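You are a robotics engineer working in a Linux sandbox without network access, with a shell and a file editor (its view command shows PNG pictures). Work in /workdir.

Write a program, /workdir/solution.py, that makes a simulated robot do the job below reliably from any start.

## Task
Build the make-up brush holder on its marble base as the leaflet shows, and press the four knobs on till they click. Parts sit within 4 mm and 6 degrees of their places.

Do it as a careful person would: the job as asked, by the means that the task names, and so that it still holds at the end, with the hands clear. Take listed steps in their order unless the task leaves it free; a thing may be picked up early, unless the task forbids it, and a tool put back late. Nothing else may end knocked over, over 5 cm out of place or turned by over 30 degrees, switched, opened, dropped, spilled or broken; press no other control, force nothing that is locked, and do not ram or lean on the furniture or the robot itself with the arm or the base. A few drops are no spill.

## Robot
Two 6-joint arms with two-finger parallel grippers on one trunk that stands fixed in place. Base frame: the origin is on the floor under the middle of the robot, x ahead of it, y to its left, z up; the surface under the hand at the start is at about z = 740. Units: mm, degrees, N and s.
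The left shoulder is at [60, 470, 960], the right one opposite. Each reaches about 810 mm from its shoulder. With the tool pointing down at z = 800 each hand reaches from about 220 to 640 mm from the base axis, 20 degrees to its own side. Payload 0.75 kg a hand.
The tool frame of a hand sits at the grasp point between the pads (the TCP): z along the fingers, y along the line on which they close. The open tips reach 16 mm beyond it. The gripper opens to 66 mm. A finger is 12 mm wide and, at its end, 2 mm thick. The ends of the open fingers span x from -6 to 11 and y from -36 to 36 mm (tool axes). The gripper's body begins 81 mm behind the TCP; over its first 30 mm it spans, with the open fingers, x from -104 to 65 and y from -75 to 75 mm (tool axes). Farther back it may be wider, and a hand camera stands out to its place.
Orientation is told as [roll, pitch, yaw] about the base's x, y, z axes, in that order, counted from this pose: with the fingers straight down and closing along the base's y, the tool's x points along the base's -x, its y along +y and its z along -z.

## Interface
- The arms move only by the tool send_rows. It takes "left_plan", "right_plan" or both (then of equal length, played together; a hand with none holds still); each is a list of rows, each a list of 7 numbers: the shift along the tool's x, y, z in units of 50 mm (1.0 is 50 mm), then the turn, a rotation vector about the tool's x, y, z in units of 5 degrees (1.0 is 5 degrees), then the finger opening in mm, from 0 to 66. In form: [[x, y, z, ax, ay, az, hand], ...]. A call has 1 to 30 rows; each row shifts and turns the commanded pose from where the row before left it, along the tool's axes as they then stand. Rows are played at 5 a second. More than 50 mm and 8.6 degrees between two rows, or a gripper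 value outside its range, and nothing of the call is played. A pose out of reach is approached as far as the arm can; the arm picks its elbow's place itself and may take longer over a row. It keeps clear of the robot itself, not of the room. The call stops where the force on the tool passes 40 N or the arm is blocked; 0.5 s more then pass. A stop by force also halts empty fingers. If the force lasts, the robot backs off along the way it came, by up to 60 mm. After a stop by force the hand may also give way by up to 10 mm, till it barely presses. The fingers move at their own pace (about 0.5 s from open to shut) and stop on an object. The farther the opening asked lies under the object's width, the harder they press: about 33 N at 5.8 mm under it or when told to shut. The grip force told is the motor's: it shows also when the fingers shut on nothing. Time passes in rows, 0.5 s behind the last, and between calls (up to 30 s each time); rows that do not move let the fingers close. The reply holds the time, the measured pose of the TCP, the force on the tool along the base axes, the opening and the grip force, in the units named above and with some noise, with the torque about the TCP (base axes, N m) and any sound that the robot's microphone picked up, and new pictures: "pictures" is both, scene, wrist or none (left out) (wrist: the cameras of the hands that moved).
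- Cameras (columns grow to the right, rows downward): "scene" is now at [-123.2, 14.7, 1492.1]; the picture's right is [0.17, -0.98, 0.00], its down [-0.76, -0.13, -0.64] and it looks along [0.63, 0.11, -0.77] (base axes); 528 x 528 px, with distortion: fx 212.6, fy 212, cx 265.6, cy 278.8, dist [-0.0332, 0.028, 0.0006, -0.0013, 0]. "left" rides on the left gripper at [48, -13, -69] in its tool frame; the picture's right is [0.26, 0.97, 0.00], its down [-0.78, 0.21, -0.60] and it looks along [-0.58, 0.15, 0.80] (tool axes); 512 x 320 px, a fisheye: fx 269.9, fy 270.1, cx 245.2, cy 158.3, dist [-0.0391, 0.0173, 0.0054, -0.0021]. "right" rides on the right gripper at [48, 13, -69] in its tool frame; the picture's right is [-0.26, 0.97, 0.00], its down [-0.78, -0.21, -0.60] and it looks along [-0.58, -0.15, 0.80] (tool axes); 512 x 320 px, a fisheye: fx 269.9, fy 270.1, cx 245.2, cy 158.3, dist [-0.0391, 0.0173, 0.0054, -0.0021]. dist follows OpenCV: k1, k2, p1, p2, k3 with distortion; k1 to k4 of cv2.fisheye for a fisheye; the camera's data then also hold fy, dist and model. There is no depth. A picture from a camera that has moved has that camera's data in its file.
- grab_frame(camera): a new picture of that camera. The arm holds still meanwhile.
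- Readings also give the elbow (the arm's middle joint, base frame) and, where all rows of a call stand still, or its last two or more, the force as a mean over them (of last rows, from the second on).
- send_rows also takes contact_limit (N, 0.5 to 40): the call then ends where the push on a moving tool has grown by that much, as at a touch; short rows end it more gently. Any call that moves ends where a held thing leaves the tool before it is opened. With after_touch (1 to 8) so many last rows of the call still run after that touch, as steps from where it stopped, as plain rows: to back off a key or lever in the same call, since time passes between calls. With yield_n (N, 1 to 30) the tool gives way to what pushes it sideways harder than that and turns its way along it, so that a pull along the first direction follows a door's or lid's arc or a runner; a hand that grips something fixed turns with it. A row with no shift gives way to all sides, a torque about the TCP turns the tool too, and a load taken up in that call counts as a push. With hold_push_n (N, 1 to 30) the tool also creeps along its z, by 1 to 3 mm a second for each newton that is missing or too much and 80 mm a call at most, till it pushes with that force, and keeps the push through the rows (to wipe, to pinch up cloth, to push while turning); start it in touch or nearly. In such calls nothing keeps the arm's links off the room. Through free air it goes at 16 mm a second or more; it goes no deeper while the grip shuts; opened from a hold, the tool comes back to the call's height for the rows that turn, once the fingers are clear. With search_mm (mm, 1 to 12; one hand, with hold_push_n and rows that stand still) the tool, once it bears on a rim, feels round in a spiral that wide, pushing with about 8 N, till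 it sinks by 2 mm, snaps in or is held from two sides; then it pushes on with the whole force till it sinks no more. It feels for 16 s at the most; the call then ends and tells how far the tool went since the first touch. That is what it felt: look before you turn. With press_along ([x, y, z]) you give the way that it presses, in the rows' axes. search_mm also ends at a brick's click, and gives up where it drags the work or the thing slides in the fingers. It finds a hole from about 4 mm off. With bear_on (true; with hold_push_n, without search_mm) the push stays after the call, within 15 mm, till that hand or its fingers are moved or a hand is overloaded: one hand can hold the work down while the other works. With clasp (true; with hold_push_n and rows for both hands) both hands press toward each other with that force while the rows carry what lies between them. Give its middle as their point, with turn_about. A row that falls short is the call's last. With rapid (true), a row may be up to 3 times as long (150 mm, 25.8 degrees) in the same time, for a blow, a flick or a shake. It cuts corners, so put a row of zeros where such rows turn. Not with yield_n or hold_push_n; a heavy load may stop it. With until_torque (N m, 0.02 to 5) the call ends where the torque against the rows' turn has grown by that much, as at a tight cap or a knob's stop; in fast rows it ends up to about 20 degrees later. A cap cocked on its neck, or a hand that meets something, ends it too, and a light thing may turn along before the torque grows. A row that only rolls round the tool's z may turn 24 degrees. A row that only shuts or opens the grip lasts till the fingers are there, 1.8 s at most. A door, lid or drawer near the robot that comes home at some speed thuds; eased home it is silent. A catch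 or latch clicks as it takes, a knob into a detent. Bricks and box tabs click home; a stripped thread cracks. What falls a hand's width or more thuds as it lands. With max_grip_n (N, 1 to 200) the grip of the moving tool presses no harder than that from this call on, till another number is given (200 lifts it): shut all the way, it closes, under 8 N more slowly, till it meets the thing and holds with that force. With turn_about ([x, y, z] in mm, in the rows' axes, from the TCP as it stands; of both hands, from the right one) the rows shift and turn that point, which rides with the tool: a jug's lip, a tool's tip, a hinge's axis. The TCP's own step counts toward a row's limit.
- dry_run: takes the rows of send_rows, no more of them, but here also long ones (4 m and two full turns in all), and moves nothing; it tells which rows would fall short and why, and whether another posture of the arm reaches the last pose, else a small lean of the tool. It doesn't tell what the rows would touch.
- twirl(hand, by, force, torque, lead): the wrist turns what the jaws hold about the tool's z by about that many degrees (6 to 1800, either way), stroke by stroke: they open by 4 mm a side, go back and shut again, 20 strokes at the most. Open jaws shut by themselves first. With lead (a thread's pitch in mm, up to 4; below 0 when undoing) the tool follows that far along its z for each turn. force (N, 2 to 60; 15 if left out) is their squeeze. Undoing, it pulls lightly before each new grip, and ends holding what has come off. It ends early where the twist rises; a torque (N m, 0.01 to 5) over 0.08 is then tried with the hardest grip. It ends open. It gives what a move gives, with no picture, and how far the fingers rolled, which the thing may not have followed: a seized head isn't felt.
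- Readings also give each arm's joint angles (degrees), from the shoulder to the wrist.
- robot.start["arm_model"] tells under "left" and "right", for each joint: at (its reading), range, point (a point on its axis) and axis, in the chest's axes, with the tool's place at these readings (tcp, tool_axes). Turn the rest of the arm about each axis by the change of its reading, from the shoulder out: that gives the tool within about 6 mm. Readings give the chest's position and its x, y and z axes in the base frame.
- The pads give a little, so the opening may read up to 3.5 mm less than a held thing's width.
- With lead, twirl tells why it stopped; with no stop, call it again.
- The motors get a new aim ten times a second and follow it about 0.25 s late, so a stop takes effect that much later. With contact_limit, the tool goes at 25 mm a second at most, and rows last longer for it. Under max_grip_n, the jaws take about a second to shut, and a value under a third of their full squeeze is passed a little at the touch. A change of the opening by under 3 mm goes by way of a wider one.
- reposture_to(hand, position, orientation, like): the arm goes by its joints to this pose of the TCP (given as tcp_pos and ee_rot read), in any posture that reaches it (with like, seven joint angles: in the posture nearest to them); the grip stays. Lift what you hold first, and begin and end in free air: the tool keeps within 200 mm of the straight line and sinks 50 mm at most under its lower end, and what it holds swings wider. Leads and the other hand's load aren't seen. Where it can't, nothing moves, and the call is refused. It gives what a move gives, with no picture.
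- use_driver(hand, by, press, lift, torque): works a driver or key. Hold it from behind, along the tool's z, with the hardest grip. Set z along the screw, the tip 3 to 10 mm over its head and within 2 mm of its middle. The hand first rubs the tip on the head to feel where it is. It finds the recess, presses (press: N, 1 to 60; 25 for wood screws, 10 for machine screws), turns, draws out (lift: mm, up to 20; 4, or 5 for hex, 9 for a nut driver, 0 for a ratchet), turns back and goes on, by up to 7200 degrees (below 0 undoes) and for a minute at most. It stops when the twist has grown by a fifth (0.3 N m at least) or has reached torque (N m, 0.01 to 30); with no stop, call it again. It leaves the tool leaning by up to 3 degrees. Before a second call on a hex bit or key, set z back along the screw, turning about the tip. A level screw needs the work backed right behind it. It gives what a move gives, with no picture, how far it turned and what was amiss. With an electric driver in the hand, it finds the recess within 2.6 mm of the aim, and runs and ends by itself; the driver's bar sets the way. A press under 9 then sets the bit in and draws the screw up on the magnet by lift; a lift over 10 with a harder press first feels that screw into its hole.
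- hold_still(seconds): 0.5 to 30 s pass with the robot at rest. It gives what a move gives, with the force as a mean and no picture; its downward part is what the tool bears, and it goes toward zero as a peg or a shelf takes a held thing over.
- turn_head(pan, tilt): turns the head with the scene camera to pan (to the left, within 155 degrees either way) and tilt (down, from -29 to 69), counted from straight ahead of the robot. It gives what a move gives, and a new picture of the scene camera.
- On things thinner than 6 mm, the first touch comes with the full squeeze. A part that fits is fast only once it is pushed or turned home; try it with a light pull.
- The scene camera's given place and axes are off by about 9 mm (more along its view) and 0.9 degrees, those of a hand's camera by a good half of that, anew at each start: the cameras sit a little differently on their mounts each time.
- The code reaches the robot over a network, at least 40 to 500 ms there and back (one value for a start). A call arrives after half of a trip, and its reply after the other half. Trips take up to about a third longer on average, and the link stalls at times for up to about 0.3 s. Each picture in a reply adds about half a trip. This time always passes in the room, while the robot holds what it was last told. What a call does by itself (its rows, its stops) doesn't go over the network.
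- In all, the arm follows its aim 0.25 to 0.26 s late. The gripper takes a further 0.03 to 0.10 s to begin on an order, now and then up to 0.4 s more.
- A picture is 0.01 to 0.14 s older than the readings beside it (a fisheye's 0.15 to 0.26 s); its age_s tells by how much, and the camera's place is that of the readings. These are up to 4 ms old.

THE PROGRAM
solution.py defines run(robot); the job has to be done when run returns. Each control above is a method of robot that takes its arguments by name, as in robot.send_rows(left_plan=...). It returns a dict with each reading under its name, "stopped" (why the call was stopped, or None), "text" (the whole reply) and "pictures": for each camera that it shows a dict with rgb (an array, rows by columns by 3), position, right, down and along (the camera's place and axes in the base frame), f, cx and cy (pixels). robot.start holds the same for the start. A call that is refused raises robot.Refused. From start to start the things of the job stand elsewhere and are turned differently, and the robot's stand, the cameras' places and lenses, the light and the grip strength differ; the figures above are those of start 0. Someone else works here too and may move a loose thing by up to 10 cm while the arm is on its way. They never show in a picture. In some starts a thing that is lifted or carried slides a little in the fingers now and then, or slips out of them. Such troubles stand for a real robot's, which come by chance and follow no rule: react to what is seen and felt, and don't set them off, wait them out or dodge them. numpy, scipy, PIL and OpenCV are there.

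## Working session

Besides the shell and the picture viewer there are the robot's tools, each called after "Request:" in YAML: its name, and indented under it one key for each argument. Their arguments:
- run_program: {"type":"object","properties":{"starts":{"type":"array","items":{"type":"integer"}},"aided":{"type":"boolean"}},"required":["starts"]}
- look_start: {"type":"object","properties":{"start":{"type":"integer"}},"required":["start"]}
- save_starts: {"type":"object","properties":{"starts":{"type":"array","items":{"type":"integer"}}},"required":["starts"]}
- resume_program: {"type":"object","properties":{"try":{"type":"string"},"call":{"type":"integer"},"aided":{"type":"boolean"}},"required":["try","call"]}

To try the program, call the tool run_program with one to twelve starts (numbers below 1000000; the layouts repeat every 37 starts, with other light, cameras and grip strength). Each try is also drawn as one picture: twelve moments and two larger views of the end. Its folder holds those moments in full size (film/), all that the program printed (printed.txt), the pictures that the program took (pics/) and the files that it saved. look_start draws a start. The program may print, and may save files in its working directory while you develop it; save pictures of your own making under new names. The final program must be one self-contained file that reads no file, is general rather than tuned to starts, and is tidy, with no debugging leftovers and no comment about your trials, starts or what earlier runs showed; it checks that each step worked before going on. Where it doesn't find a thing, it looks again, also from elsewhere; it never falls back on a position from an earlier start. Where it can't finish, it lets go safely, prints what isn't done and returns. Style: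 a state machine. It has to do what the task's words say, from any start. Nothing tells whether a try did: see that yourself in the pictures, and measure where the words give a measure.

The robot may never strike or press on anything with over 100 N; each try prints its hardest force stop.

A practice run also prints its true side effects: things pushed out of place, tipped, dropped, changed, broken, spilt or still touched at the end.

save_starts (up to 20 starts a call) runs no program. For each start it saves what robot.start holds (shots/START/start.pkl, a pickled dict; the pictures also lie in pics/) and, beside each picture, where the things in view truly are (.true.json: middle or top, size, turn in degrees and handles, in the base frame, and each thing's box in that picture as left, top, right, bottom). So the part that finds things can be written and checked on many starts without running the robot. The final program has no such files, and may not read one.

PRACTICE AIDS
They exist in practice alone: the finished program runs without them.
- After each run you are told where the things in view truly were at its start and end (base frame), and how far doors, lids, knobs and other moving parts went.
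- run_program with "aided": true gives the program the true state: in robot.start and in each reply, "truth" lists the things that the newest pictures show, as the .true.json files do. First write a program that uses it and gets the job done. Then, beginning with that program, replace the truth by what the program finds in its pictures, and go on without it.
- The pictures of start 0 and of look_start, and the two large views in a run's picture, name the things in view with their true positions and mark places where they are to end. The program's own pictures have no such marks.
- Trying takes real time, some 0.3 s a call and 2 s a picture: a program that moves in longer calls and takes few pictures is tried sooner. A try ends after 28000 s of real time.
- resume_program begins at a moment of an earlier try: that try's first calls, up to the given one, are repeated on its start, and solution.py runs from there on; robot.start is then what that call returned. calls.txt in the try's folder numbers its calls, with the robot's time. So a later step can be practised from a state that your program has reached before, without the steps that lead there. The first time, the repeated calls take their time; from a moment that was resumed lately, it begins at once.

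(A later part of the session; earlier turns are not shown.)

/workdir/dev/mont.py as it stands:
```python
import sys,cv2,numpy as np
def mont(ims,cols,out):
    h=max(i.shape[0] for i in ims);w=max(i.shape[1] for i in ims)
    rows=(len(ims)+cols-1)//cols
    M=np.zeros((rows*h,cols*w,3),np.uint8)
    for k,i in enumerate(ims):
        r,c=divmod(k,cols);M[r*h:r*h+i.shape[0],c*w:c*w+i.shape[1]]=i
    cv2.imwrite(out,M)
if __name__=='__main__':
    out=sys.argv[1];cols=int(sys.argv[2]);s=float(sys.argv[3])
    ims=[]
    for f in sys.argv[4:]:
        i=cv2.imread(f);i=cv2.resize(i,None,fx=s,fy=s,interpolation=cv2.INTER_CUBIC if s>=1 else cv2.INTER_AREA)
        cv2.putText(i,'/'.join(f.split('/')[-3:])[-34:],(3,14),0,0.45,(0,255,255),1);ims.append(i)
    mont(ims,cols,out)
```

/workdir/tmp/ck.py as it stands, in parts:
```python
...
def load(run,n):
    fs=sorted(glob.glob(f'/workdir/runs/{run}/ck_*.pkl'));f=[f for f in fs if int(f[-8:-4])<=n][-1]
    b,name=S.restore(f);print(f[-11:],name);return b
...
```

Request:
run_program:
  starts: [22,59,96,30,67,104,57,58,60,61,62,63]

```text
start 22: the program ran to its end; ended at 1000 s after 616 calls; force stops 0; side effects: none; picture: runs/035_start22/film.png
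truly, at the start (base frame, mm): marble base middle [489.0, 58.0, 748.0], turned -76.0 degrees; pink pane middle [410.0, 406.0, 795.0], turned 3.0 degrees; pink pane middle [412.0, 366.0, 795.0], turned 3.0 degrees; pink pane middle [414.0, 326.0, 795.0], turned 3.0 degrees; pink pane middle [416.0, 286.0, 795.0], turned 3.0 degrees; white divider middle [419.0, 246.0, 793.0], turned 3.0 degrees; teal divider middle [421.0, 206.0, 793.0], turned 3.0 degrees; grooved post middle [535.0, -81.0, 808.0], turned -90.0 degrees; grooved post middle [535.0, -137.0, 808.0], turned -90.0 degrees; grooved post middle [535.0, -193.0, 808.0], turned -90.0 degrees; grooved post middle [535.0, -249.0, 808.0], turned -90.0 degrees; top frame middle [435.0, -110.0, 764.0], turned -90.0 degrees; pearl knob middle [705.0, -287.0, 749.0], turned 21.0 degrees; pearl knob middle [374.0, 41.0, 749.0], turned 16.0 degrees; pearl knob middle [303.0, 4.0, 749.0], turned -133.0 degrees; pearl knob middle [670.0, -200.0, 749.0], turned -73.0 degrees
truly, at the end (base frame, mm): marble base middle [321.0, 44.0, 748.0], turned -74.0 degrees; pink pane middle [309.0, 86.0, 799.0], turned 16.0 degrees; pink pane middle [279.0, 32.0, 799.0], turned -74.0 degrees; pink pane middle [363.0, 56.0, 799.0], turned -74.0 degrees; pink pane middle [334.0, 2.0, 799.0], turned 16.0 degrees; white divider middle [322.0, 43.0, 793.0], turned -74.0 degrees; teal divider middle [322.0, 43.0, 793.0], turned -164.0 degrees; grooved post middle [351.0, 98.0, 801.0], turned 16.0 degrees; grooved post middle [267.0, 74.0, 801.0], turned 16.0 degrees; grooved post middle [376.0, 14.0, 801.0], turned -74.0 degrees; grooved post middle [291.0, -11.0, 801.0], turned 16.0 degrees; top frame middle [321.0, 43.0, 844.0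], turned 16.0 degrees; pearl knob middle [351.0, 98.0, 856.0], turned 57.0 degrees; pearl knob middle [376.0, 14.0, 856.0], turned -30.0 degrees; pearl knob middle [291.0, -11.0, 856.0], turned 42.0 degrees; pearl knob middle [267.0, 74.0, 856.0], turned -17.0 degrees
The holder is built.

start 59: the program ran to its end; ended at 913 s after 585 calls; force stops 0; side effects: none; picture: runs/035_start59/film.png
truly, at the start (base frame, mm): marble base middle [489.0, 58.0, 748.0], turned -75.0 degrees; pink pane middle [410.0, 406.0, 795.0], turned 3.0 degrees; pink pane middle [412.0, 366.0, 795.0], turned 3.0 degrees; pink pane middle [414.0, 326.0, 795.0], turned 3.0 degrees; pink pane middle [416.0, 286.0, 795.0], turned 3.0 degrees; white divider middle [418.0, 246.0, 793.0], turned 3.0 degrees; teal divider middle [421.0, 206.0, 793.0], turned 3.0 degrees; grooved post middle [535.0, -81.0, 808.0], turned -90.0 degrees; grooved post middle [535.0, -137.0, 808.0], turned -90.0 degrees; grooved post middle [535.0, -193.0, 808.0], turned -90.0 degrees; grooved post middle [535.0, -249.0, 808.0], turned -90.0 degrees; top frame middle [435.0, -110.0, 764.0], turned -90.0 degrees; pearl knob middle [705.0, -287.0, 749.0], turned 21.0 degrees; pearl knob middle [373.0, 41.0, 749.0], turned 16.0 degrees; pearl knob middle [303.0, 4.0, 749.0], turned -133.0 degrees; pearl knob middle [670.0, -199.0, 749.0], turned -73.0 degrees
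truly, at the end (base frame, mm): marble base middle [322.0, 47.0, 748.0], turned -68.0 degrees; pink pane middle [306.0, 88.0, 799.0], turned 22.0 degrees; pink pane middle [281.0, 31.0, 799.0], turned -68.0 degrees; pink pane middle [362.0, 64.0, 799.0], turned -68.0 degrees; pink pane middle [339.0, 7.0, 799.0], turned 22.0 degrees; white divider middle [322.0, 46.0, 793.0], turned -68.0 degrees; teal divider middle [322.0, 47.0, 793.0], turned -158.0 degrees; grooved post middle [346.0, 105.0, 801.0], turned -68.0 degrees; grooved post middle [379.0, 23.0, 801.0], turned -68.0 degrees; grooved post middle [265.0, 71.0, 801.0], turned -68.0 degrees; grooved post middle [298.0, -10.0, 801.0], turned -158.0 degrees; top frame middle [322.0, 46.0, 844.0], turned -68.0 degrees; pearl knob middle [346.0, 105.0, 856.0], turned 63.0 degrees; pearl knob middle [265.0, 71.0, 856.0], turned 17.0 degrees; pearl knob middle [298.0, -10.0, 856.0], turned 51.0 degrees; pearl knob middle [379.0, 23.0, 856.0], turned -71.0 degrees
The holder is built.

start 96: the program ran to its end; ended at 858 s after 526 calls; force stops 0; side effects: none; picture: runs/035_start96/film.png
truly, at the start (base frame, mm): marble base middle [489.0, 58.0, 748.0], turned -75.0 degrees; pink pane middle [410.0, 406.0, 795.0], turned 3.0 degrees; pink pane middle [412.0, 366.0, 795.0], turned 3.0 degrees; pink pane middle [414.0, 326.0, 795.0], turned 3.0 degrees; pink pane middle [416.0, 286.0, 795.0], turned 3.0 degrees; white divider middle [418.0, 246.0, 793.0], turned 3.0 degrees; teal divider middle [421.0, 206.0, 793.0], turned 3.0 degrees; grooved post middle [535.0, -81.0, 808.0], turned -90.0 degrees; grooved post middle [535.0, -137.0, 808.0], turned -90.0 degrees; grooved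 post middle [535.0, -193.0, 808.0], turned -90.0 degrees; grooved post middle [535.0, -249.0, 808.0], turned -90.0 degrees; top frame middle [435.0, -110.0, 764.0], turned -90.0 degrees; pearl knob middle [705.0, -287.0, 749.0], turned 21.0 degrees; pearl knob middle [373.0, 41.0, 749.0], turned 16.0 degrees; pearl knob middle [303.0, 4.0, 749.0], turned -133.0 degrees; pearl knob middle [670.0, -199.0, 749.0], turned -73.0 degrees
truly, at the end (base frame, mm): marble base middle [326.0, 45.0, 748.0], turned -73.0 degrees; pink pane middle [312.0, 87.0, 799.0], turned 17.0 degrees; pink pane middle [283.0, 32.0, 799.0], turned -72.0 degrees; pink pane middle [370.0, 59.0, 799.0], turned -72.0 degrees; pink pane middle [338.0, 3.0, 799.0], turned 17.0 degrees; white divider middle [326.0, 44.0, 793.0], turned -73.0 degrees; teal divider middle [326.0, 45.0, 793.0], turned -163.0 degrees; grooved post middle [356.0, 100.0, 801.0], turned 17.0 degrees; grooved post middle [270.0, 74.0, 801.0], turned 17.0 degrees; grooved post middle [383.0, 17.0, 801.0], turned -73.0 degrees; grooved post middle [296.0, -10.0, 801.0], turned -73.0 degrees; top frame middle [396.0, 33.0, 804.0], turned -56.0 degrees; pearl knob middle [705.0, -287.0, 749.0], turned 21.0 degrees; pearl knob middle [296.0, -100.0, 749.0], turned 56.0 degrees; pearl knob middle [313.0, -151.0, 749.0], turned -13.0 degrees; pearl knob middle [670.0, -199.0, 749.0], turned -73.0 degrees
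Not done (the top frame or its seat is out of reach): top frame, knob, knob, knob, knob

start 30: the program ran to its end; ended at 1182 s after 789 calls; force stops 2, the hardest at 40 N; side effects: none; picture: runs/035_start30/film.png
truly, at the start (base frame, mm): marble base middle [321.0, 143.0, 748.0], turned 179.0 degrees; pink pane middle [523.0, 457.0, 795.0], turned 1.0 degrees; pink pane middle [524.0, 417.0, 795.0], turned 1.0 degrees; pink pane middle [524.0, 377.0, 795.0], turned 1.0 degrees; pink pane middle [525.0, 337.0, 795.0], turned 1.0 degrees; white divider middle [526.0, 297.0, 793.0], turned 1.0 degrees; teal divider middle [527.0, 257.0, 793.0], turned 1.0 degrees; grooved post middle [535.0, -31.0, 808.0], turned -90.0 degrees; grooved post middle [535.0, -87.0, 808.0], turned -90.0 degrees; grooved post middle [535.0, -143.0, 808.0], turned -90.0 degrees; grooved post middle [535.0, -199.0, 808.0], turned -90.0 degrees; top frame middle [435.0, -60.0, 764.0], turned -90.0 degrees; pearl knob middle [299.0, -22.0, 749.0], turned 11.0 degrees; pearl knob middle [472.0, 27.0, 749.0], turned -125.0 degrees; pearl knob middle [520.0, 41.0, 749.0], turned -117.0 degrees; pane board middle [525.0, 356.0, 752.0], turned -89.0 degrees
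truly, at the end (base frame, mm): marble base middle [319.0, 93.0, 748.0], turned 166.0 degrees; pink pane middle [276.0, 104.0, 799.0], turned -104.0 degrees; pink pane middle [330.0, 136.0, 799.0], turned -14.0 degrees; pink pane middle [309.0, 50.0, 799.0], turned -14.0 degrees; pink pane middle [362.0, 83.0, 799.0], turned -104.0 degrees; white divider middle [319.0, 93.0, 793.0], turned -14.0 degrees; teal divider middle [319.0, 93.0, 793.0], turned 76.0 degrees; grooved post middle [372.0, 125.0, 801.0], turned -14.0 degrees; grooved post middle [287.0, 147.0, 801.0], turned -14.0 degrees; grooved post middle [351.0, 40.0, 801.0], turned -14.0 degrees; grooved post middle [265.0, 61.0, 801.0], turned -104.0 degrees; top frame middle [318.0, 93.0, 844.0], turned -105.0 degrees; pearl knob middle [265.0, 61.0, 856.0], turned -3.0 degrees; pearl knob middle [351.0, 40.0, 856.0], turned -39.0 degrees; pearl knob middle [372.0, 125.0, 856.0], turned 18.0 degrees; pane board middle [525.0, 356.0, 752.0], turned -89.0 degrees
Not done (a part was not found): knob

start 67: the program ran to its end; ended at 1106 s after 626 calls; force stops 1, the hardest at 44 N; side effects: none; picture: runs/035_start67/film.png
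truly, at the start (base frame, mm): marble base middle [321.0, 143.0, 748.0], turned 179.0 degrees; pink pane middle [523.0, 457.0, 795.0], turned 1.0 degrees; pink pane middle [524.0, 417.0, 795.0], turned 1.0 degrees; pink pane middle [524.0, 377.0, 795.0], turned 1.0 degrees; pink pane middle [525.0, 337.0, 795.0], turned 1.0 degrees; white divider middle [526.0, 297.0, 793.0], turned 1.0 degrees; teal divider middle [527.0, 257.0, 793.0], turned 1.0 degrees; grooved post middle [535.0, -31.0, 808.0], turned -90.0 degrees; grooved post middle [535.0, -87.0, 808.0], turned -90.0 degrees; grooved post middle [535.0, -143.0, 808.0], turned -90.0 degrees; grooved post middle [535.0, -199.0, 808.0], turned -90.0 degrees; top frame middle [435.0, -60.0, 764.0], turned -90.0 degrees; pearl knob middle [299.0, -22.0, 749.0], turned 11.0 degrees; pearl knob middle [472.0, 27.0, 749.0], turned -125.0 degrees; pearl knob middle [613.0, -363.0, 749.0], turned 12.0 degrees; pearl knob middle [520.0, 41.0, 749.0], turned -117.0 degrees
truly, at the end (base frame, mm): marble base middle [317.0, 101.0, 748.0], turned 162.0 degrees; pink pane middle [275.0, 115.0, 799.0], turned -108.0 degrees; pink pane middle [331.0, 143.0, 799.0], turned -18.0 degrees; pink pane middle [303.0, 58.0, 799.0], turned -18.0 degrees; pink pane middle [358.0, 87.0, 799.0], turned -108.0 degrees; white divider middle [318.0, 101.0, 793.0], turned -18.0 degrees; teal divider middle [317.0, 101.0, 793.0], turned 72.0 degrees; grooved post middle [372.0, 129.0, 801.0], turned -18.0 degrees; grooved post middle [289.0, 156.0, 801.0], turned -18.0 degrees; grooved post middle [345.0, 45.0, 801.0], turned -18.0 degrees; grooved post middle [261.0, 73.0, 801.0], turned -18.0 degrees; top frame middle [317.0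, 102.0, 844.0], turned -108.0 degrees; pearl knob middle [261.0, 73.0, 856.0], turned -77.0 degrees; pearl knob middle [289.0, 156.0, 856.0], turned -93.0 degrees; pearl knob middle [372.0, 129.0, 856.0], turned 45.0 degrees; pearl knob middle [345.0, 45.0, 856.0], turned -125.0 degrees
The holder is built.

start 104: the program ran to its end; ended at 974 s after 639 calls; force stops 2, the hardest at 50 N; side effects: none; picture: runs/035_start104/film.png
truly, at the start (base frame, mm): marble base middle [321.0, 143.0, 748.0], turned 179.0 degrees; pink pane middle [523.0, 457.0, 795.0], turned 1.0 degrees; pink pane middle [523.0, 417.0, 795.0], turned 1.0 degrees; pink pane middle [524.0, 377.0, 795.0], turned 1.0 degrees; pink pane middle [525.0, 337.0, 795.0], turned 1.0 degrees; white divider middle [526.0, 297.0, 793.0], turned 1.0 degrees; teal divider middle [527.0, 257.0, 793.0], turned 1.0 degrees; grooved post middle [535.0, -31.0, 808.0], turned -90.0 degrees; grooved post middle [535.0, -87.0, 808.0], turned -90.0 degrees; grooved post middle [535.0, -143.0, 808.0], turned -90.0 degrees; grooved post middle [535.0, -199.0, 808.0], turned -90.0 degrees; top frame middle [435.0, -60.0, 764.0], turned -90.0 degrees; pearl knob middle [299.0, -22.0, 749.0], turned 11.0 degrees; pearl knob middle [472.0, 27.0, 749.0], turned -125.0 degrees; pearl knob middle [520.0, 41.0, 749.0], turned -117.0 degrees; post board middle [463.0, -115.0, 751.0], turned -90.0 degrees
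truly, at the end (base frame, mm): marble base middle [315.0, 98.0, 748.0], turned 161.0 degrees; pink pane middle [273.0, 112.0, 799.0], turned -108.0 degrees; pink pane middle [330.0, 140.0, 799.0], turned -19.0 degrees; pink pane middle [301.0, 56.0, 799.0], turned -19.0 degrees; pink pane middle [357.0, 84.0, 799.0], turned -109.0 degrees; white divider middle [316.0, 98.0, 793.0], turned -19.0 degrees; teal divider middle [315.0, 98.0, 793.0], turned 71.0 degrees; grooved post middle [371.0, 125.0, 801.0], turned -19.0 degrees; grooved post middle [288.0, 155.0, 801.0], turned -20.0 degrees; grooved post middle [343.0, 42.0, 801.0], turned -19.0 degrees; grooved post middle [259.0, 71.0, 801.0], turned -110.0 degrees; top frame middle [315.0, 99.0, 844.0], turned -109.0 degrees; pearl knob middle [287.0, 155.0, 856.0], turned -71.0 degrees; pearl knob middle [259.0, 71.0, 856.0], turned -146.0 degrees; pearl knob middle [371.0, 125.0, 856.0], turned 15.0 degrees; pearl knob middle [343.0, 42.0, 856.0], turned 39.0 degrees
The holder is built.

start 57: the program ran to its end; ended at 829 s after 577 calls; force stops 0; side effects: none; picture: runs/035_start57/film.png
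truly, at the start (base frame, mm): marble base middle [562.0, 60.0, 748.0], turned -24.0 degrees; pink pane middle [419.0, 416.0, 795.0], turned 14.0 degrees; pink pane middle [428.0, 377.0, 795.0], turned 14.0 degrees; pink pane middle [438.0, 339.0, 795.0], turned 14.0 degrees; pink pane middle [447.0, 300.0, 795.0], turned 14.0 degrees; white divider middle [457.0, 261.0, 793.0], turned 14.0 degrees; teal divider middle [466.0, 222.0, 793.0], turned 14.0 degrees; grooved post middle [535.0, -81.0, 808.0], turned -90.0 degrees; grooved post middle [535.0, -137.0, 808.0], turned -90.0 degrees; grooved post middle [535.0, -193.0, 808.0], turned -90.0 degrees; grooved post middle [535.0, -249.0, 808.0], turned -90.0 degrees; top frame middle [435.0, -110.0, 764.0], turned -90.0 degrees; pearl knob middle [677.0, -216.0, 749.0], turned 120.0 degrees; pearl knob middle [431.0, 78.0, 749.0], turned 169.0 degrees; pearl knob middle [327.0, -177.0, 749.0], turned -81.0 degrees; pearl knob middle [273.0, -52.0, 749.0], turned -27.0 degrees
truly, at the end (base frame, mm): marble base middle [369.0, 57.0, 748.0], turned -24.0 degrees; pink pane middle [330.0, 75.0, 799.0], turned -114.0 degrees; pink pane middle [388.0, 97.0, 799.0], turned -25.0 degrees; pink pane middle [352.0, 16.0, 799.0], turned -25.0 degrees; pink pane middle [409.0, 38.0, 799.0], turned -114.0 degrees; white divider middle [369.0, 57.0, 793.0], turned -24.0 degrees; teal divider middle [369.0, 57.0, 793.0], turned 66.0 degrees; grooved post middle [428.0, 79.0, 801.0], turned -24.0 degrees; grooved post middle [347.0, 115.0, 801.0], turned -23.0 degrees; grooved post middle [391.0, -1.0, 801.0], turned -24.0 degrees; grooved post middle [311.0, 35.0, 801.0], turned -24.0 degrees; top frame middle [369.0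, 57.0, 844.0], turned -114.0 degrees; pearl knob middle [428.0, 79.0, 856.0], turned 176.0 degrees; pearl knob middle [391.0, -1.0, 856.0], turned -155.0 degrees; pearl knob middle [311.0, 35.0, 856.0], turned -4.0 degrees; pearl knob middle [347.0, 115.0, 856.0], turned -111.0 degrees
The holder is built.

start 58: the program ran to its end; ended at 1048 s after 599 calls; force stops 1, the hardest at 40 N; side effects: none; picture: runs/035_start58/film.png
truly, at the start (base frame, mm): marble base middle [330.0, 115.0, 748.0], turned 105.0 degrees; pink pane middle [449.0, 470.0, 795.0], turned -7.0 degrees; pink pane middle [444.0, 430.0, 795.0], turned -7.0 degrees; pink pane middle [439.0, 390.0, 795.0], turned -7.0 degrees; pink pane middle [434.0, 350.0, 795.0], turned -7.0 degrees; white divider middle [429.0, 311.0, 793.0], turned -7.0 degrees; teal divider middle [424.0, 271.0, 793.0], turned -7.0 degrees; grooved post middle [485.0, -31.0, 808.0], turned -90.0 degrees; grooved post middle [485.0, -87.0, 808.0], turned -90.0 degrees; grooved post middle [485.0, -143.0, 808.0], turned -90.0 degrees; grooved post middle [485.0, -199.0, 808.0], turned -90.0 degrees; top frame middle [385.0, -60.0, 764.0], turned -90.0 degrees; pearl knob middle [352.0, -278.0, 749.0], turned -154.0 degrees; pearl knob middle [533.0, -144.0, 749.0], turned -101.0 degrees; pearl knob middle [552.0, 45.0, 749.0], turned 59.0 degrees; pearl knob middle [349.0, -342.0, 749.0], turned -142.0 degrees
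truly, at the end (base frame, mm): marble base middle [286.0, 80.0, 748.0], turned 105.0 degrees; pink pane middle [275.0, 122.0, 799.0], turned 15.0 degrees; pink pane middle [244.0, 69.0, 799.0], turned -75.0 degrees; pink pane middle [329.0, 91.0, 799.0], turned -75.0 degrees; pink pane middle [298.0, 38.0, 799.0], turned 15.0 degrees; white divider middle [286.0, 79.0, 793.0], turned -75.0 degrees; teal divider middle [287.0, 80.0, 793.0], turned -165.0 degrees; grooved post middle [317.0, 134.0, 801.0], turned 15.0 degrees; grooved post middle [232.0, 111.0, 801.0], turned 15.0 degrees; grooved post middle [340.0, 49.0, 801.0], turned 16.0 degrees; grooved post middle [255.0, 26.0, 801.0], turned -75.0 degrees; top frame middle [286.0, 80.0, 844.0], turned 15.0 degrees; pearl knob middle [317.0, 134.0, 856.0], turned 142.0 degrees; pearl knob middle [255.0, 26.0, 856.0], turned -170.0 degrees; pearl knob middle [340.0, 49.0, 856.0], turned -3.0 degrees; pearl knob middle [232.0, 111.0, 856.0], turned 175.0 degrees
The holder is built.

start 60: the program ran to its end; ended at 956 s after 624 calls; force stops 0; side effects: none; picture: runs/035_start60/film.png
truly, at the start (base frame, mm): marble base middle [430.0, 106.0, 748.0], turned -118.0 degrees; pink pane middle [430.0, 458.0, 795.0], turned -6.0 degrees; pink pane middle [425.0, 419.0, 795.0], turned -6.0 degrees; pink pane middle [421.0, 379.0, 795.0], turned -6.0 degrees; pink pane middle [416.0, 339.0, 795.0], turned -6.0 degrees; white divider middle [412.0, 300.0, 793.0], turned -6.0 degrees; teal divider middle [408.0, 260.0, 793.0], turned -6.0 degrees; grooved post middle [538.0, -44.0, 808.0], turned -92.0 degrees; grooved post middle [535.0, -100.0, 808.0], turned -92.0 degrees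; grooved post middle [533.0, -156.0, 808.0], turned -92.0 degrees; grooved post middle [531.0, -212.0, 808.0], turned -92.0 degrees; top frame middle [437.0, -70.0, 764.0], turned -92.0 degrees; pearl knob middle [635.0, 134.0, 749.0], turned 68.0 degrees; pearl knob middle [442.0, -249.0, 758.0], turned -40.0 degrees; pearl knob middle [695.0, -200.0, 749.0], turned -94.0 degrees; pearl knob middle [272.0, 29.0, 749.0], turned -104.0 degrees
truly, at the end (base frame, mm): marble base middle [313.0, 99.0, 748.0], turned -117.0 degrees; pink pane middle [274.0, 119.0, 799.0], turned -117.0 degrees; pink pane middle [332.0, 138.0, 799.0], turned -27.0 degrees; pink pane middle [293.0, 60.0, 799.0], turned -28.0 degrees; pink pane middle [352.0, 79.0, 799.0], turned -117.0 degrees; white divider middle [313.0, 98.0, 793.0], turned -27.0 degrees; teal divider middle [312.0, 98.0, 793.0], turned 63.0 degrees; grooved post middle [293.0, 158.0, 801.0], turned -27.0 degrees; grooved post middle [372.0, 118.0, 801.0], turned -27.0 degrees; grooved post middle [253.0, 80.0, 801.0], turned -26.0 degrees; grooved post middle [332.0, 40.0, 801.0], turned -117.0 degrees; top frame middle [312.0, 98.0, 844.0], turned -117.0 degrees; pearl knob middle [332.0, 40.0, 856.0], turned 90.0 degrees; pearl knob middle [372.0, 118.0, 856.0], turned -38.0 degrees; pearl knob middle [293.0, 158.0, 856.0], turned -71.0 degrees; pearl knob middle [253.0, 80.0, 856.0], turned -139.0 degrees
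The holder is built.

start 61: the program ran to its end; ended at 848 s after 534 calls; force stops 0; side effects: none; picture: runs/035_start61/film.png
truly, at the start (base frame, mm): marble base middle [372.0, 59.0, 748.0], turned -35.0 degrees; pink pane middle [511.0, 402.0, 795.0], turned -14.0 degrees; pink pane middle [501.0, 363.0, 795.0], turned -14.0 degrees; pink pane middle [491.0, 324.0, 795.0], turned -14.0 degrees; pink pane middle [481.0, 285.0, 795.0], turned -14.0 degrees; white divider middle [472.0, 247.0, 793.0], turned -14.0 degrees; teal divider middle [462.0, 208.0, 793.0], turned -14.0 degrees; grooved post middle [533.0, -109.0, 808.0], turned -97.0 degrees; grooved post middle [526.0, -165.0, 808.0], turned -97.0 degrees; grooved post middle [519.0, -220.0, 808.0], turned -97.0 degrees; grooved post middle [512.0, -276.0, 808.0], turned -97.0 degrees; top frame middle [430.0, -125.0, 764.0], turned -97.0 degrees; pearl knob middle [644.0, -124.0, 749.0], turned -71.0 degrees; pearl knob middle [393.0, -281.0, 758.0], turned 178.0 degrees; pearl knob middle [661.0, -251.0, 749.0], turned 164.0 degrees; pearl knob middle [600.0, 128.0, 749.0], turned 156.0 degrees
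truly, at the end (base frame, mm): marble base middle [372.0, 58.0, 748.0], turned -35.0 degrees; pink pane middle [336.0, 85.0, 799.0], turned -126.0 degrees; pink pane middle [397.0, 94.0, 799.0], turned -35.0 degrees; pink pane middle [346.0, 22.0, 799.0], turned -36.0 degrees; pink pane middle [408.0, 33.0, 799.0], turned -125.0 degrees; white divider middle [372.0, 58.0, 793.0], turned -35.0 degrees; teal divider middle [372.0, 58.0, 793.0], turned 54.0 degrees; grooved post middle [361.0, 120.0, 801.0], turned -35.0 degrees; grooved post middle [433.0, 69.0, 801.0], turned -36.0 degrees; grooved post middle [310.0, 48.0, 801.0], turned 54.0 degrees; grooved post middle [382.0, -3.0, 801.0], turned -36.0 degrees; top frame middle [371.0, 59.0, 844.0], turned -126.0 degrees; pearl knob middle [361.0, 120.0, 856.0], turned -85.0 degrees; pearl knob middle [433.0, 69.0, 856.0], turned -79.0 degrees; pearl knob middle [310.0, 48.0, 856.0], turned -92.0 degrees; pearl knob middle [382.0, -3.0, 856.0], turned 159.0 degrees
The holder is built.

start 62: the program ran to its end; ended at 1125 s after 657 calls; force stops 0; side effects: none; picture: runs/035_start62/film.png
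truly, at the start (base frame, mm): marble base middle [465.0, 90.0, 748.0], turned -99.0 degrees; pink pane middle [492.0, 422.0, 795.0], turned 3.0 degrees; pink pane middle [494.0, 382.0, 795.0], turned 3.0 degrees; pink pane middle [496.0, 342.0, 795.0], turned 3.0 degrees; pink pane middle [498.0, 302.0, 795.0], turned 3.0 degrees; white divider middle [500.0, 263.0, 793.0], turned 3.0 degrees; teal divider middle [502.0, 223.0, 793.0], turned 3.0 degrees; grooved post middle [535.0, -81.0, 808.0], turned -90.0 degrees; grooved post middle [535.0, -137.0, 808.0], turned -90.0 degrees; grooved post middle [535.0, -193.0, 808.0], turned -90.0 degrees; grooved post middle [535.0, -249.0, 808.0], turned -90.0 degrees; top frame middle [435.0, -110.0, 764.0], turned -90.0 degrees; pearl knob middle [364.0, 71.0, 749.0], turned -84.0 degrees; pearl knob middle [296.0, 82.0, 749.0], turned -179.0 degrees; pearl knob middle [598.0, -317.0, 749.0], turned -64.0 degrees; post board middle [463.0, -165.0, 751.0], turned -90.0 degrees
truly, at the end (base frame, mm): marble base middle [342.0, 53.0, 748.0], turned -98.0 degrees; pink pane middle [348.0, 97.0, 799.0], turned -8.0 degrees; pink pane middle [299.0, 60.0, 799.0], turned -97.0 degrees; pink pane middle [386.0, 48.0, 799.0], turned -98.0 degrees; pink pane middle [337.0, 10.0, 799.0], turned -9.0 degrees; white divider middle [342.0, 53.0, 793.0], turned -98.0 degrees; teal divider middle [343.0, 53.0, 793.0], turned 172.0 degrees; grooved post middle [392.0, 91.0, 801.0], turned -8.0 degrees; grooved post middle [304.0, 103.0, 801.0], turned -8.0 degrees; grooved post middle [380.0, 4.0, 801.0], turned 83.0 degrees; grooved post middle [293.0, 16.0, 801.0], turned -98.0 degrees; top frame middle [341.0, 53.0, 844.0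], turned -8.0 degrees; pearl knob middle [392.0, 91.0, 856.0], turned -82.0 degrees; pearl knob middle [380.0, 4.0, 856.0], turned 158.0 degrees; pearl knob middle [304.0, 103.0, 856.0], turned -177.0 degrees; pearl knob middle [293.0, 16.0, 856.0], turned -23.0 degrees
The holder is built.

start 63: the program ran to its end; ended at 896 s after 550 calls; force stops 0; side effects: none; picture: runs/035_start63/film.png
truly, at the start (base frame, mm): marble base middle [408.0, 76.0, 748.0], turned -177.0 degrees; pink pane middle [507.0, 397.0, 795.0], turned -21.0 degrees; pink pane middle [493.0, 360.0, 795.0], turned -21.0 degrees; pink pane middle [478.0, 322.0, 795.0], turned -21.0 degrees; pink pane middle [464.0, 285.0, 795.0], turned -21.0 degrees; white divider middle [449.0, 248.0, 793.0], turned -21.0 degrees; teal divider middle [435.0, 211.0, 793.0], turned -21.0 degrees; grooved post middle [585.0, -81.0, 808.0], turned -90.0 degrees; grooved post middle [585.0, -137.0, 808.0], turned -90.0 degrees; grooved post middle [585.0, -193.0, 808.0], turned -90.0 degrees; grooved post middle [585.0, -249.0, 808.0], turned -90.0 degrees; top frame middle [485.0, -110.0, 764.0], turned -90.0 degrees; pearl knob middle [489.0, -188.0, 758.0], turned -179.0 degrees; pearl knob middle [578.0, -346.0, 749.0], turned 155.0 degrees; pearl knob middle [422.0, -237.0, 758.0], turned 21.0 degrees; pearl knob middle [332.0, -133.0, 749.0], turned -139.0 degrees
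truly, at the end (base frame, mm): marble base middle [347.0, 42.0, 748.0], turned -177.0 degrees; pink pane middle [345.0, 86.0, 799.0], turned 3.0 degrees; pink pane middle [303.0, 41.0, 799.0], turned -87.0 degrees; pink pane middle [391.0, 45.0, 799.0], turned -87.0 degrees; pink pane middle [350.0, -2.0, 799.0], turned 3.0 degrees; white divider middle [347.0, 42.0, 793.0], turned -87.0 degrees; teal divider middle [347.0, 42.0, 793.0], turned -177.0 degrees; grooved post middle [389.0, 89.0, 801.0], turned 3.0 degrees; grooved post middle [301.0, 84.0, 801.0], turned 3.0 degrees; grooved post middle [393.0, 1.0, 801.0], turned 3.0 degrees; grooved post middle [305.0, -4.0, 801.0], turned 4.0 degrees; top frame middle [346.0, 42.0, 844.0], turned 3.0 degrees; pearl knob middle [388.0, 88.0, 856.0], turned -116.0 degrees; pearl knob middle [306.0, -4.0, 856.0], turned -141.0 degrees; pearl knob middle [301.0, 84.0, 856.0], turned 104.0 degrees; pearl knob middle [393.0, 1.0, 856.0], turned -116.0 degrees
The holder is built.
```

```bash
cd /workdir; python tmp/s.py 035 | cut -c1-900
```

```text
035_start22 mv mv slide W4 T2 P1 P1 P1 P1 p2 p1 p1 p1 F1 K1 K1 K1 K1 END 1000s
035_start30 < marble base is not where it should be>@40 slide <knob may lie on its side>@66 study:0 mv W1 T1 P1 P1 P1 P1 p6 p1 p1 p1 F1 < knob is not where it should be>@516 K1 K1 K1 <knob may lie on its side>@623 study:90 HEARD None STOP stopped in row 2 (left hand): the force on t@642 <left arm was stopped: stopped in row 2 (left>@642 <knob may lie on its side>@648 study:90 <fingers missed knob>@672 <a part was not found>@719 <knob may lie on its side>@725 study:90 HEARD None STOP stopped in row 1 (left hand): the force on t@741 <left arm was stopped: stopped in row 1 (left>@741 <a part was not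 found>@785 END 1182s
035_start57 mv slide W1 T1 P1 P1 P1 P1 p1 p1 p1 p1 F1 < knob is not where it should be>@455 K1 K1 K1 K1 END 828s
035_start58 slide W1 T1 P1 P1 P1 P1 p2 p1 p1 p1 F1 K1 <knob may lie on its side>@465 study:90 mv K1 HEARD None STOP stopped in row 7 (left hand): the force on t@535 <left arm was stopped: stopped in row 7 (left>@535 < knob is not where it should be>@538 K1 K1 END 1048s
035_start59 mv mv < marble base is not where it should be>@66 slide W1 T1 P1 P1 P1 P2 p1 p1 p1 p1 F1 K1 K1 K1 K1 END 913s
035_start60 < knob is not where it should be>@31 mv < knob is not where it should be>@58 slide W2 T1 P1 P1 P1 P2 p1 p1 p1 p1 F1 < knob is not where it should be>@470 K1 < knob is not where it should be>@509 K1 K1 <fingers missed knob>@584 K1 END 956s
035_start61 W1 T1 P1 P1 P1 P1 p1 p1 p1 p1 F1 K1 K1 K1 < knob is not where it should be>@498 K1 END 848s
035_start62 mv mv < knob is not where it should be>@73 slide W5 T1 P1 P1 P1 P1 p1 p1 p1 p1 F1 < knob is not where it should be>@532 K1 K1 K1 K1 END 1125s
035_start63 slide W1 T1 P2 P1 P1 P1 p2 p1 p1 p1 F1 K1 <REALIGN l moved [-3.5  0.7  0.1] 0.36>@480 K1 K1 K1 END 896s
035_start67 slide W1 T1 P1 P1 P1 P1 p1 p1 p1 p1 F1 < knob is not where it should be>@426 K1 <knob may lie on its side>@467 study:90 HEARD None STOP stopped in row 4 (left hand): the held thing@500 <left arm was stopped: stopped in row 4 (left>@500 < knob is not where it should be>@527 K2 HEARD thud STOP None@533 K1 <knob may lie on its side>@577 study:90 HEARD None STOP stopped in row 4 (left hand): the force on t@613 <left arm was stopped: stopped in row 4 (left>@613 <REALIGN r moved [ 1.2 -1.1 -0. ] 0.56>@616 K2 END 1106s
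035_start96 mv mv slide W1 T1 P1 P1 P1 P1 p2 p1 p1 p1 HEARD None STOP stopped in row 21 (right hand): the held thi@478 <right arm was stopped: stopped in row 21 (ri>@478 search hunt <top frame or its seat is out of reach>@492 search <there is no room to take top frame>@502 search <there is no room to take top frame>@512 search <top frame or its seat is out of reach>@522 END 858s
035_start104 slide W1 T2 P1 P1 P1 P1 p1 p1 p1 p1 F1 < knob is not where it should be>@421 K1 <knob may lie on its side>@461 study:90 HEARD pop STOP stopped in row 5 (left hand): the force on th@498 <left arm was stopped: stopped in row 5 (left>@498 K2 HEARD pop, pop STOP None@533 HEARD None STOP stopped in row 2 (left hand): the force on t@534 <left arm was stopped: stopped in row 2 (left>@534 K1 K1 END 974s
```

```bash
cd /workdir; awk '/^\[(5[0-9][0-9]|6[0-9][0-9]|7[0-9][0-9]) /{p=1} p' runs/035_start30/log.txt | sed -n '1,400p' | awk '/^\[6[12][0-9] /{p=1} p' | cut -c1-260 | head -70; cat > tmp/lg.py <<'E'
import pickle,sys,numpy as np
np.set_printoptions(precision=1,suppress=True,linewidth=200)
L=pickle.load(open(f'/workdir/runs/{sys.argv[1]}/log.pkl','rb'));lo,hi=int(sys.argv[2]),int(sys.argv[3]);side=sys.argv[4]
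for e in L:
    if lo<=e['n']<=hi:
        r=e['reply'];p=e['args'].get(side+'_plan')
        if p is None:continue
        T=e['pose'][side]
        print(e['n'],len(p),'pic' if e['args'].get('pictures')=='wrist' else '   ','pose',T[:3,3],'z',T[:3,2].round(2),'x_z%.2f'%T[2,0],'rd',np.array(r[side+'_tcp_pos']),'F',np.array(r[side+'_ft_force']),'w',r[side+'_width'],p[-1][-1],r['stopped'] and 'STOP' or '')
E
python tmp/lg.py 035_start30 630 645 left
```

```text
[610 949s] == check
       v186 marbl  r:0.75/18 l!0.00/1; knob  r:0.91/7 l:0.53/8;
   left at [ 0.6  0.8  1.   0.  -0.   0. ]
[612 951s] == survey
[617 960s] note_knobs
[620 964s] note_knobs [518.  48.]
[620 964s] == place_base
[620 964s] == fetch
[620 964s] pick knob left [518.3  47.5 740. ] lean 0 tilt 25
       v190 knob #4 l:0.34/9 l!0.25/11 l!0.27/11 l:0.47/9 l:0.47/8 l!0.40/9;
[623 969s] TROUBLE Unclear('the knob may lie on its side')
[623 969s] == recover
[623 969s] == study
       v191 knob  l:0.55/8 l:0.36/10 l:0.44/9 l!0.37/9 l!0.38/8 l!0.36/8 l!0.29/14 l!0.27/10 l!0.29/12 l:0.43/9 l:0.41/12 l!0.37/10 l:0.44/9 l!0.36/9 l!0.38/9 l!0.38/10 l!0.26/8 l!0.30/9 l!0.31/9 l:0.42/9 l!0.29/9 l!0.27/9 l:0.42/8 l!0.32/9 l!0.32/10 l:0.49/9 
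[632 980s] study True [518.7  47.9 749.1] lean 90 75
[632 980s] == survey
[632 980s] == place_base
[632 980s] == fetch
[632 980s] pick knob left [516.7  40.2 749.1] lean 90 tilt 53
[642 994s] HEARD None STOP stopped in row 2 (left hand): the force on the tool passed its limit at 40 N (the readings are from after the stop); the commanded pose is now the measured one
       v194 knob  l:0.50/8 l!0.37/9 l!0.38/9 l:0.44/9 l!0.36/9 l!0.27/9; knob  l:0.40/7 l!0.37/9 l!0.33/9 l!0.36/10 l!0.27/8 l!0.31/9;
[642 994s] TROUBLE Trouble('the left arm was stopped: stopped in row 2 (left hand): the force on the tool passed its limit at 40 N (the readings are from after the stop); the commanded pose is now the measured one')
[642 994s] == recover
[645 999s] note_knobs [519.  48.]
[645 999s] == survey
[645 999s] == place_base
[645 999s] == fetch
[645 999s] pick knob left [518.6  48.3 740. ] lean 0 tilt 25
       v197 knob #4 l:0.33/9 l!0.33/11 l!0.31/13 l:0.48/9 l:0.49/8 l:0.42/9;
[648 1003s] TROUBLE Unclear('the knob may lie on its side')
[648 1003s] == recover
[648 1003s] == study
       v198 knob  l:0.56/9 l:0.42/10 l:0.48/9 l!0.35/9 l!0.33/8 l!0.39/8 l!0.27/13 l!0.25/10 l!0.37/12 l:0.42/9 l:0.44/12 l!0.40/10 l:0.44/9 l!0.38/9 l:0.40/8 l!0.33/9 l!0.35/8 l!0.36/8 l!0.30/9 l:0.41/9 l!0.34/9 l!0.27/9 l:0.54/8 l!0.35/9 l!0.25/13 l:0.53/9 l
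[657 1014s] study True [518.2  48.2 748.8] lean 90 75
[657 1014s] == survey
[657 1014s] == place_base
[657 1014s] == fetch
[657 1014s] pick knob left [516.2  40.4 748.8] lean 90 tilt 53
       v201 knob  l:0.44/9 l!0.37/9 l!0.36/9 l!0.39/9 l!0.38/9 l!0.36/9; knob  l:0.37/8 l!0.40/9 l!0.31/9 l!0.36/9 l!0.34/8 l!0.32/9;
[672 1032s] TROUBLE Trouble('the fingers missed the knob')
[672 1032s] == recover
[678 1041s] note_knobs
[678 1041s] == survey
[681 1046s] note_knobs
[684 1049s] note_knobs
[689 1055s] note_knobs
[692 1059s] note_knobs
[695 1061s] note_knobs
[698 1065s] note_knobs
[701 1069s] note_knobs
[704 1072s] note_knobs
[707 1076s] note_knobs
[710 1080s] note_knobs
[713 1084s] note_knobs
[716 1088s] note_knobs
[719 1091s] note_knobs
[719 1091s] TROUBLE Trouble('a part was not found')
[719 1091s] == recover
[722 1096s] note_knobs [518.  48.]
[722 1096s] == survey
[722 1096s] == place_base
[722 1096s] == fetch
[722 1096s] pick knob left [518.5  48.2 740. ] lean 0 tilt 25
       v218 knob #5 l:0.37/9 l!0.20/13 l!0.28/14 l:0.52/9 l:0.55/9 l:0.40/9;
[725 1100s] TROUBLE Unclear('the knob may lie on its side')
[725 1100s] == recover
[725 1100s] == study
       v219 knob #5 l:0.53/8 l:0.41/10 l:0.49/9 l!0.37/9 l!0.40/8 l:0.42/8 l!0.32/13 l!0.27/11 l!0.37/12 l!0.36/10 l:0.42/12 l!0.36/12 l:0.55/8 l:0.40/10 l:0.54/9 l:0.47/9 l!0.40/9 l:0.47/8 l!0.39/9 l!0.31/8 l!0.39/9 l!0.30/8 l!0.27/9 l!0.32/8 l!0.28/9 l:0.51/
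[734 1111s] study True [517.7  47.6 748.9] lean 90 73
[734 1111s] == survey
631 6     pose [465.2  87.9 833.8] z [-0.1  0.1 -1. ] x_z0.08 rd [465.4  75.5 834.6] F [ 9.2 -9.9 -3.5] w 65.9 66.0 
632 1 pic pose [465.4  88.6 834. ] z [-0.1  0.1 -1. ] x_z0.08 rd [465.6  76.2 834.8] F [ 3.1 -2.4 -5. ] w 65.9 66.0 
634 15     pose [528.8  89.  808.6] z [-0.2 -0.6 -0.8] x_z-0.60 rd [526.8  78.8 804.6] F [-0.7 -0.6  2.3] w 45.9 46.0 
635 1 pic pose [529.   89.2 808.6] z [-0.2 -0.6 -0.8] x_z-0.60 rd [527.   79.  804.6] F [-4.9  2.9  2.5] w 45.9 46.0 
636 3     pose [529.6  70.1 787.4] z [-0.2 -0.6 -0.8] x_z-0.60 rd [527.8  58.8 783.2] F [-24.6  15.3   6. ] w 31.8 32.0 
637 1 pic pose [530.   69.7 788.4] z [-0.2 -0.6 -0.8] x_z-0.60 rd [528.2  58.4 784.2] F [-23.1  13.8   7.8] w 31.8 32.0 
638 2     pose [530.   69.7 788.4] z [-0.2 -0.6 -0.8] x_z-0.60 rd [528.3  58.3 784.5] F [-21.6  12.5   6.2] w 31.8 32.0 
639 2     pose [530.1  69.6 788.5] z [-0.2 -0.6 -0.8] x_z-0.60 rd [528.4  58.2 784.6] F [-11.2   5.8   6.8] w 31.8 32.0 
640 2     pose [530.1  70.4 787.6] z [-0.2 -0.6 -0.8] x_z-0.60 rd [528.4  59.1 783.7] F [-9.8  5.8  5.6] w 31.8 32.0 
641 2     pose [528.4  71.  786.6] z [-0.2 -0.5 -0.8] x_z-0.60 rd [526.7  59.7 782.7] F [-27.5  16.4   8. ] w 31.8 32.0 
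642 2     pose [529.1  70.8 791.9] z [-0.2 -0.5 -0.8] x_z-0.60 rd [527.5  59.4 788. ] F [-6.2  2.5  0.3] w 31.8 32.0 STOP
644 16     pose [425.7 110.  961.4] z [-0.  0. -1.] x_z0.06 rd [426.6  98.9 961.7] F [ 13.7 -14.7   0.8] w 65.9 66.0 
645 1 pic pose [425.5 110.1 961.4] z [-0.  0. -1.] x_z0.06 rd [426.4  99.  961.7] F [ 14.3 -13.3   2.4] w 65.9 66.0 
```

```bash
cd /workdir; python - <<'E'
import pickle,numpy as np
np.set_printoptions(precision=1,suppress=True,linewidth=200)
L=pickle.load(open('/workdir/runs/035_start30/log.pkl','rb'))
for e in L:
    if e['n'] in (634,636,638,641,642,660,662,664,666,668,670,671,672):
        r=e['reply'];print(e['n'],r['left_joint angles'],r['left_elbow'],r['left_ft_force'],r['left_ft_torque'],e['aim']['left'][:3,3],r['left_tcp_pos'],r['left_width'],'reach' in r['text'])
E
python dev/mont.py tmp/m.jpg 2 0.7 runs/035_start30/v194.jpg runs/035_start30/v195.jpg runs/035_start30/v201.jpg runs/035_start30/v202.jpg; ls runs/035_start30/film
```

```text
634 [29.8, 57.3, 0.0, 52.6, 36.7, 64.1, -93.1] [307.2, 329.0, 1072.0] [-0.7, -0.6, 2.3] [0.17, 0.15, -0.19] [530.4  76.2 815.8] [526.8, 78.8, 804.6] 45.9 False
636 [31.0, 69.2, 0.0, 32.9, 35.3, 74.9, -95.8] [318.0, 315.0, 1010.9] [-24.6, 15.3, 6.0] [-0.18, -0.17, 0.17] [530.8  54.7 788. ] [527.8, 58.8, 783.2] 31.8 False
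638 [31.0, 69.2, 0.0, 32.6, 35.3, 75.0, -95.8] [318.0, 315.0, 1010.9] [-21.6, 12.5, 6.2] [-0.15, -0.07, 0.09] [527.4  59.1 788.9] [528.3, 58.3, 784.5] 31.8 True
641 [31.0, 69.2, 0.0, 32.8, 35.1, 75.3, -96.7] [318.0, 315.0, 1010.9] [-27.5, 16.4, 8.0] [-0.03, -0.23, 0.09] [527.3  58.9 789. ] [526.7, 59.7, 782.7] 31.8 True
642 [31.0, 69.1, 0.0, 32.0, 34.9, 76.0, -96.7] [318.0, 315.0, 1010.9] [-6.2, 2.5, 0.3] [-0.02, -0.26, 0.11] [527.4  59.  788.9] [527.5, 59.4, 788.0] 31.8 True
660 [29.7, 56.7, 0.0, 53.7, 37.1, 63.3, -93.5] [305.8, 330.0, 1075.0] [-3.3, 1.4, 1.9] [0.04, -0.02, 0.01] [530.3  77.2 816.9] [527.0, 79.7, 805.8] 45.9 False
662 [31.1, 69.3, 0.0, 32.9, 35.2, 74.3, -95.0] [318.1, 314.1, 1010.0] [5.1, -2.4, 2.6] [0.11, 0.27, -0.16] [531.2  55.4 790.5] [528.9, 57.6, 781.6] 31.8 False
664 [31.1, 69.1, 0.0, 32.0, 35.1, 75.8, -96.3] [318.1, 314.2, 1011.2] [-29.8, 18.2, 7.8] [-0.15, -0.21, 0.19] [532.   56.8 788.8] [527.6, 57.8, 788.6] 31.8 True
666 [31.1, 69.2, 0.0, 32.3, 35.1, 75.9, -97.0] [318.1, 314.2, 1011.2] [-18.2, 11.1, 8.9] [-0.08, -0.27, 0.2] [532.   56.8 788.8] [526.3, 58.9, 786.0] 31.8 True
668 [31.1, 69.5, 0.0, 33.8, 35.2, 75.4, -98.1] [318.1, 314.0, 1008.6] [1.8, -1.2, 3.7] [0.2, 0.2, -0.23] [532.   56.8 788.8] [522.0, 61.3, 775.4] 31.8 True
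670 [31.1, 69.6, 0.0, 35.1, 35.4, 74.3, -98.7] [318.0, 314.0, 1009.2] [1.9, -1.2, 4.4] [0.22, 0.21, -0.21] [521.4  41.5 766.7] [519.7, 62.3, 767.1] 31.8 True
671 [31.4, 69.7, 0.0, 35.7, 35.5, 73.9, -98.9] [317.9, 313.0, 1008.0] [-3.9, 2.4, 4.5] [0.18, 0.14, -0.22] [521.4  41.5 766.7] [517.3, 61.0, 763.9] 31.8 True
672 [31.4, 69.6, 0.0, 35.7, 35.5, 73.9, -98.8] [318.2, 312.9, 1008.9] [-16.6, 10.4, 5.9] [-0.01, -0.3, 0.15] [523.   57.5 782.1] [517.1, 61.0, 763.9] 0.0 False
00_0s.png
01_35s.png
02_86s.png
03_126s.png
04_179s.png
05_286s.png
06_394s.png
07_604s.png
08_707s.png
09_826s.png
10_1020s.png
11_1182s.png
```

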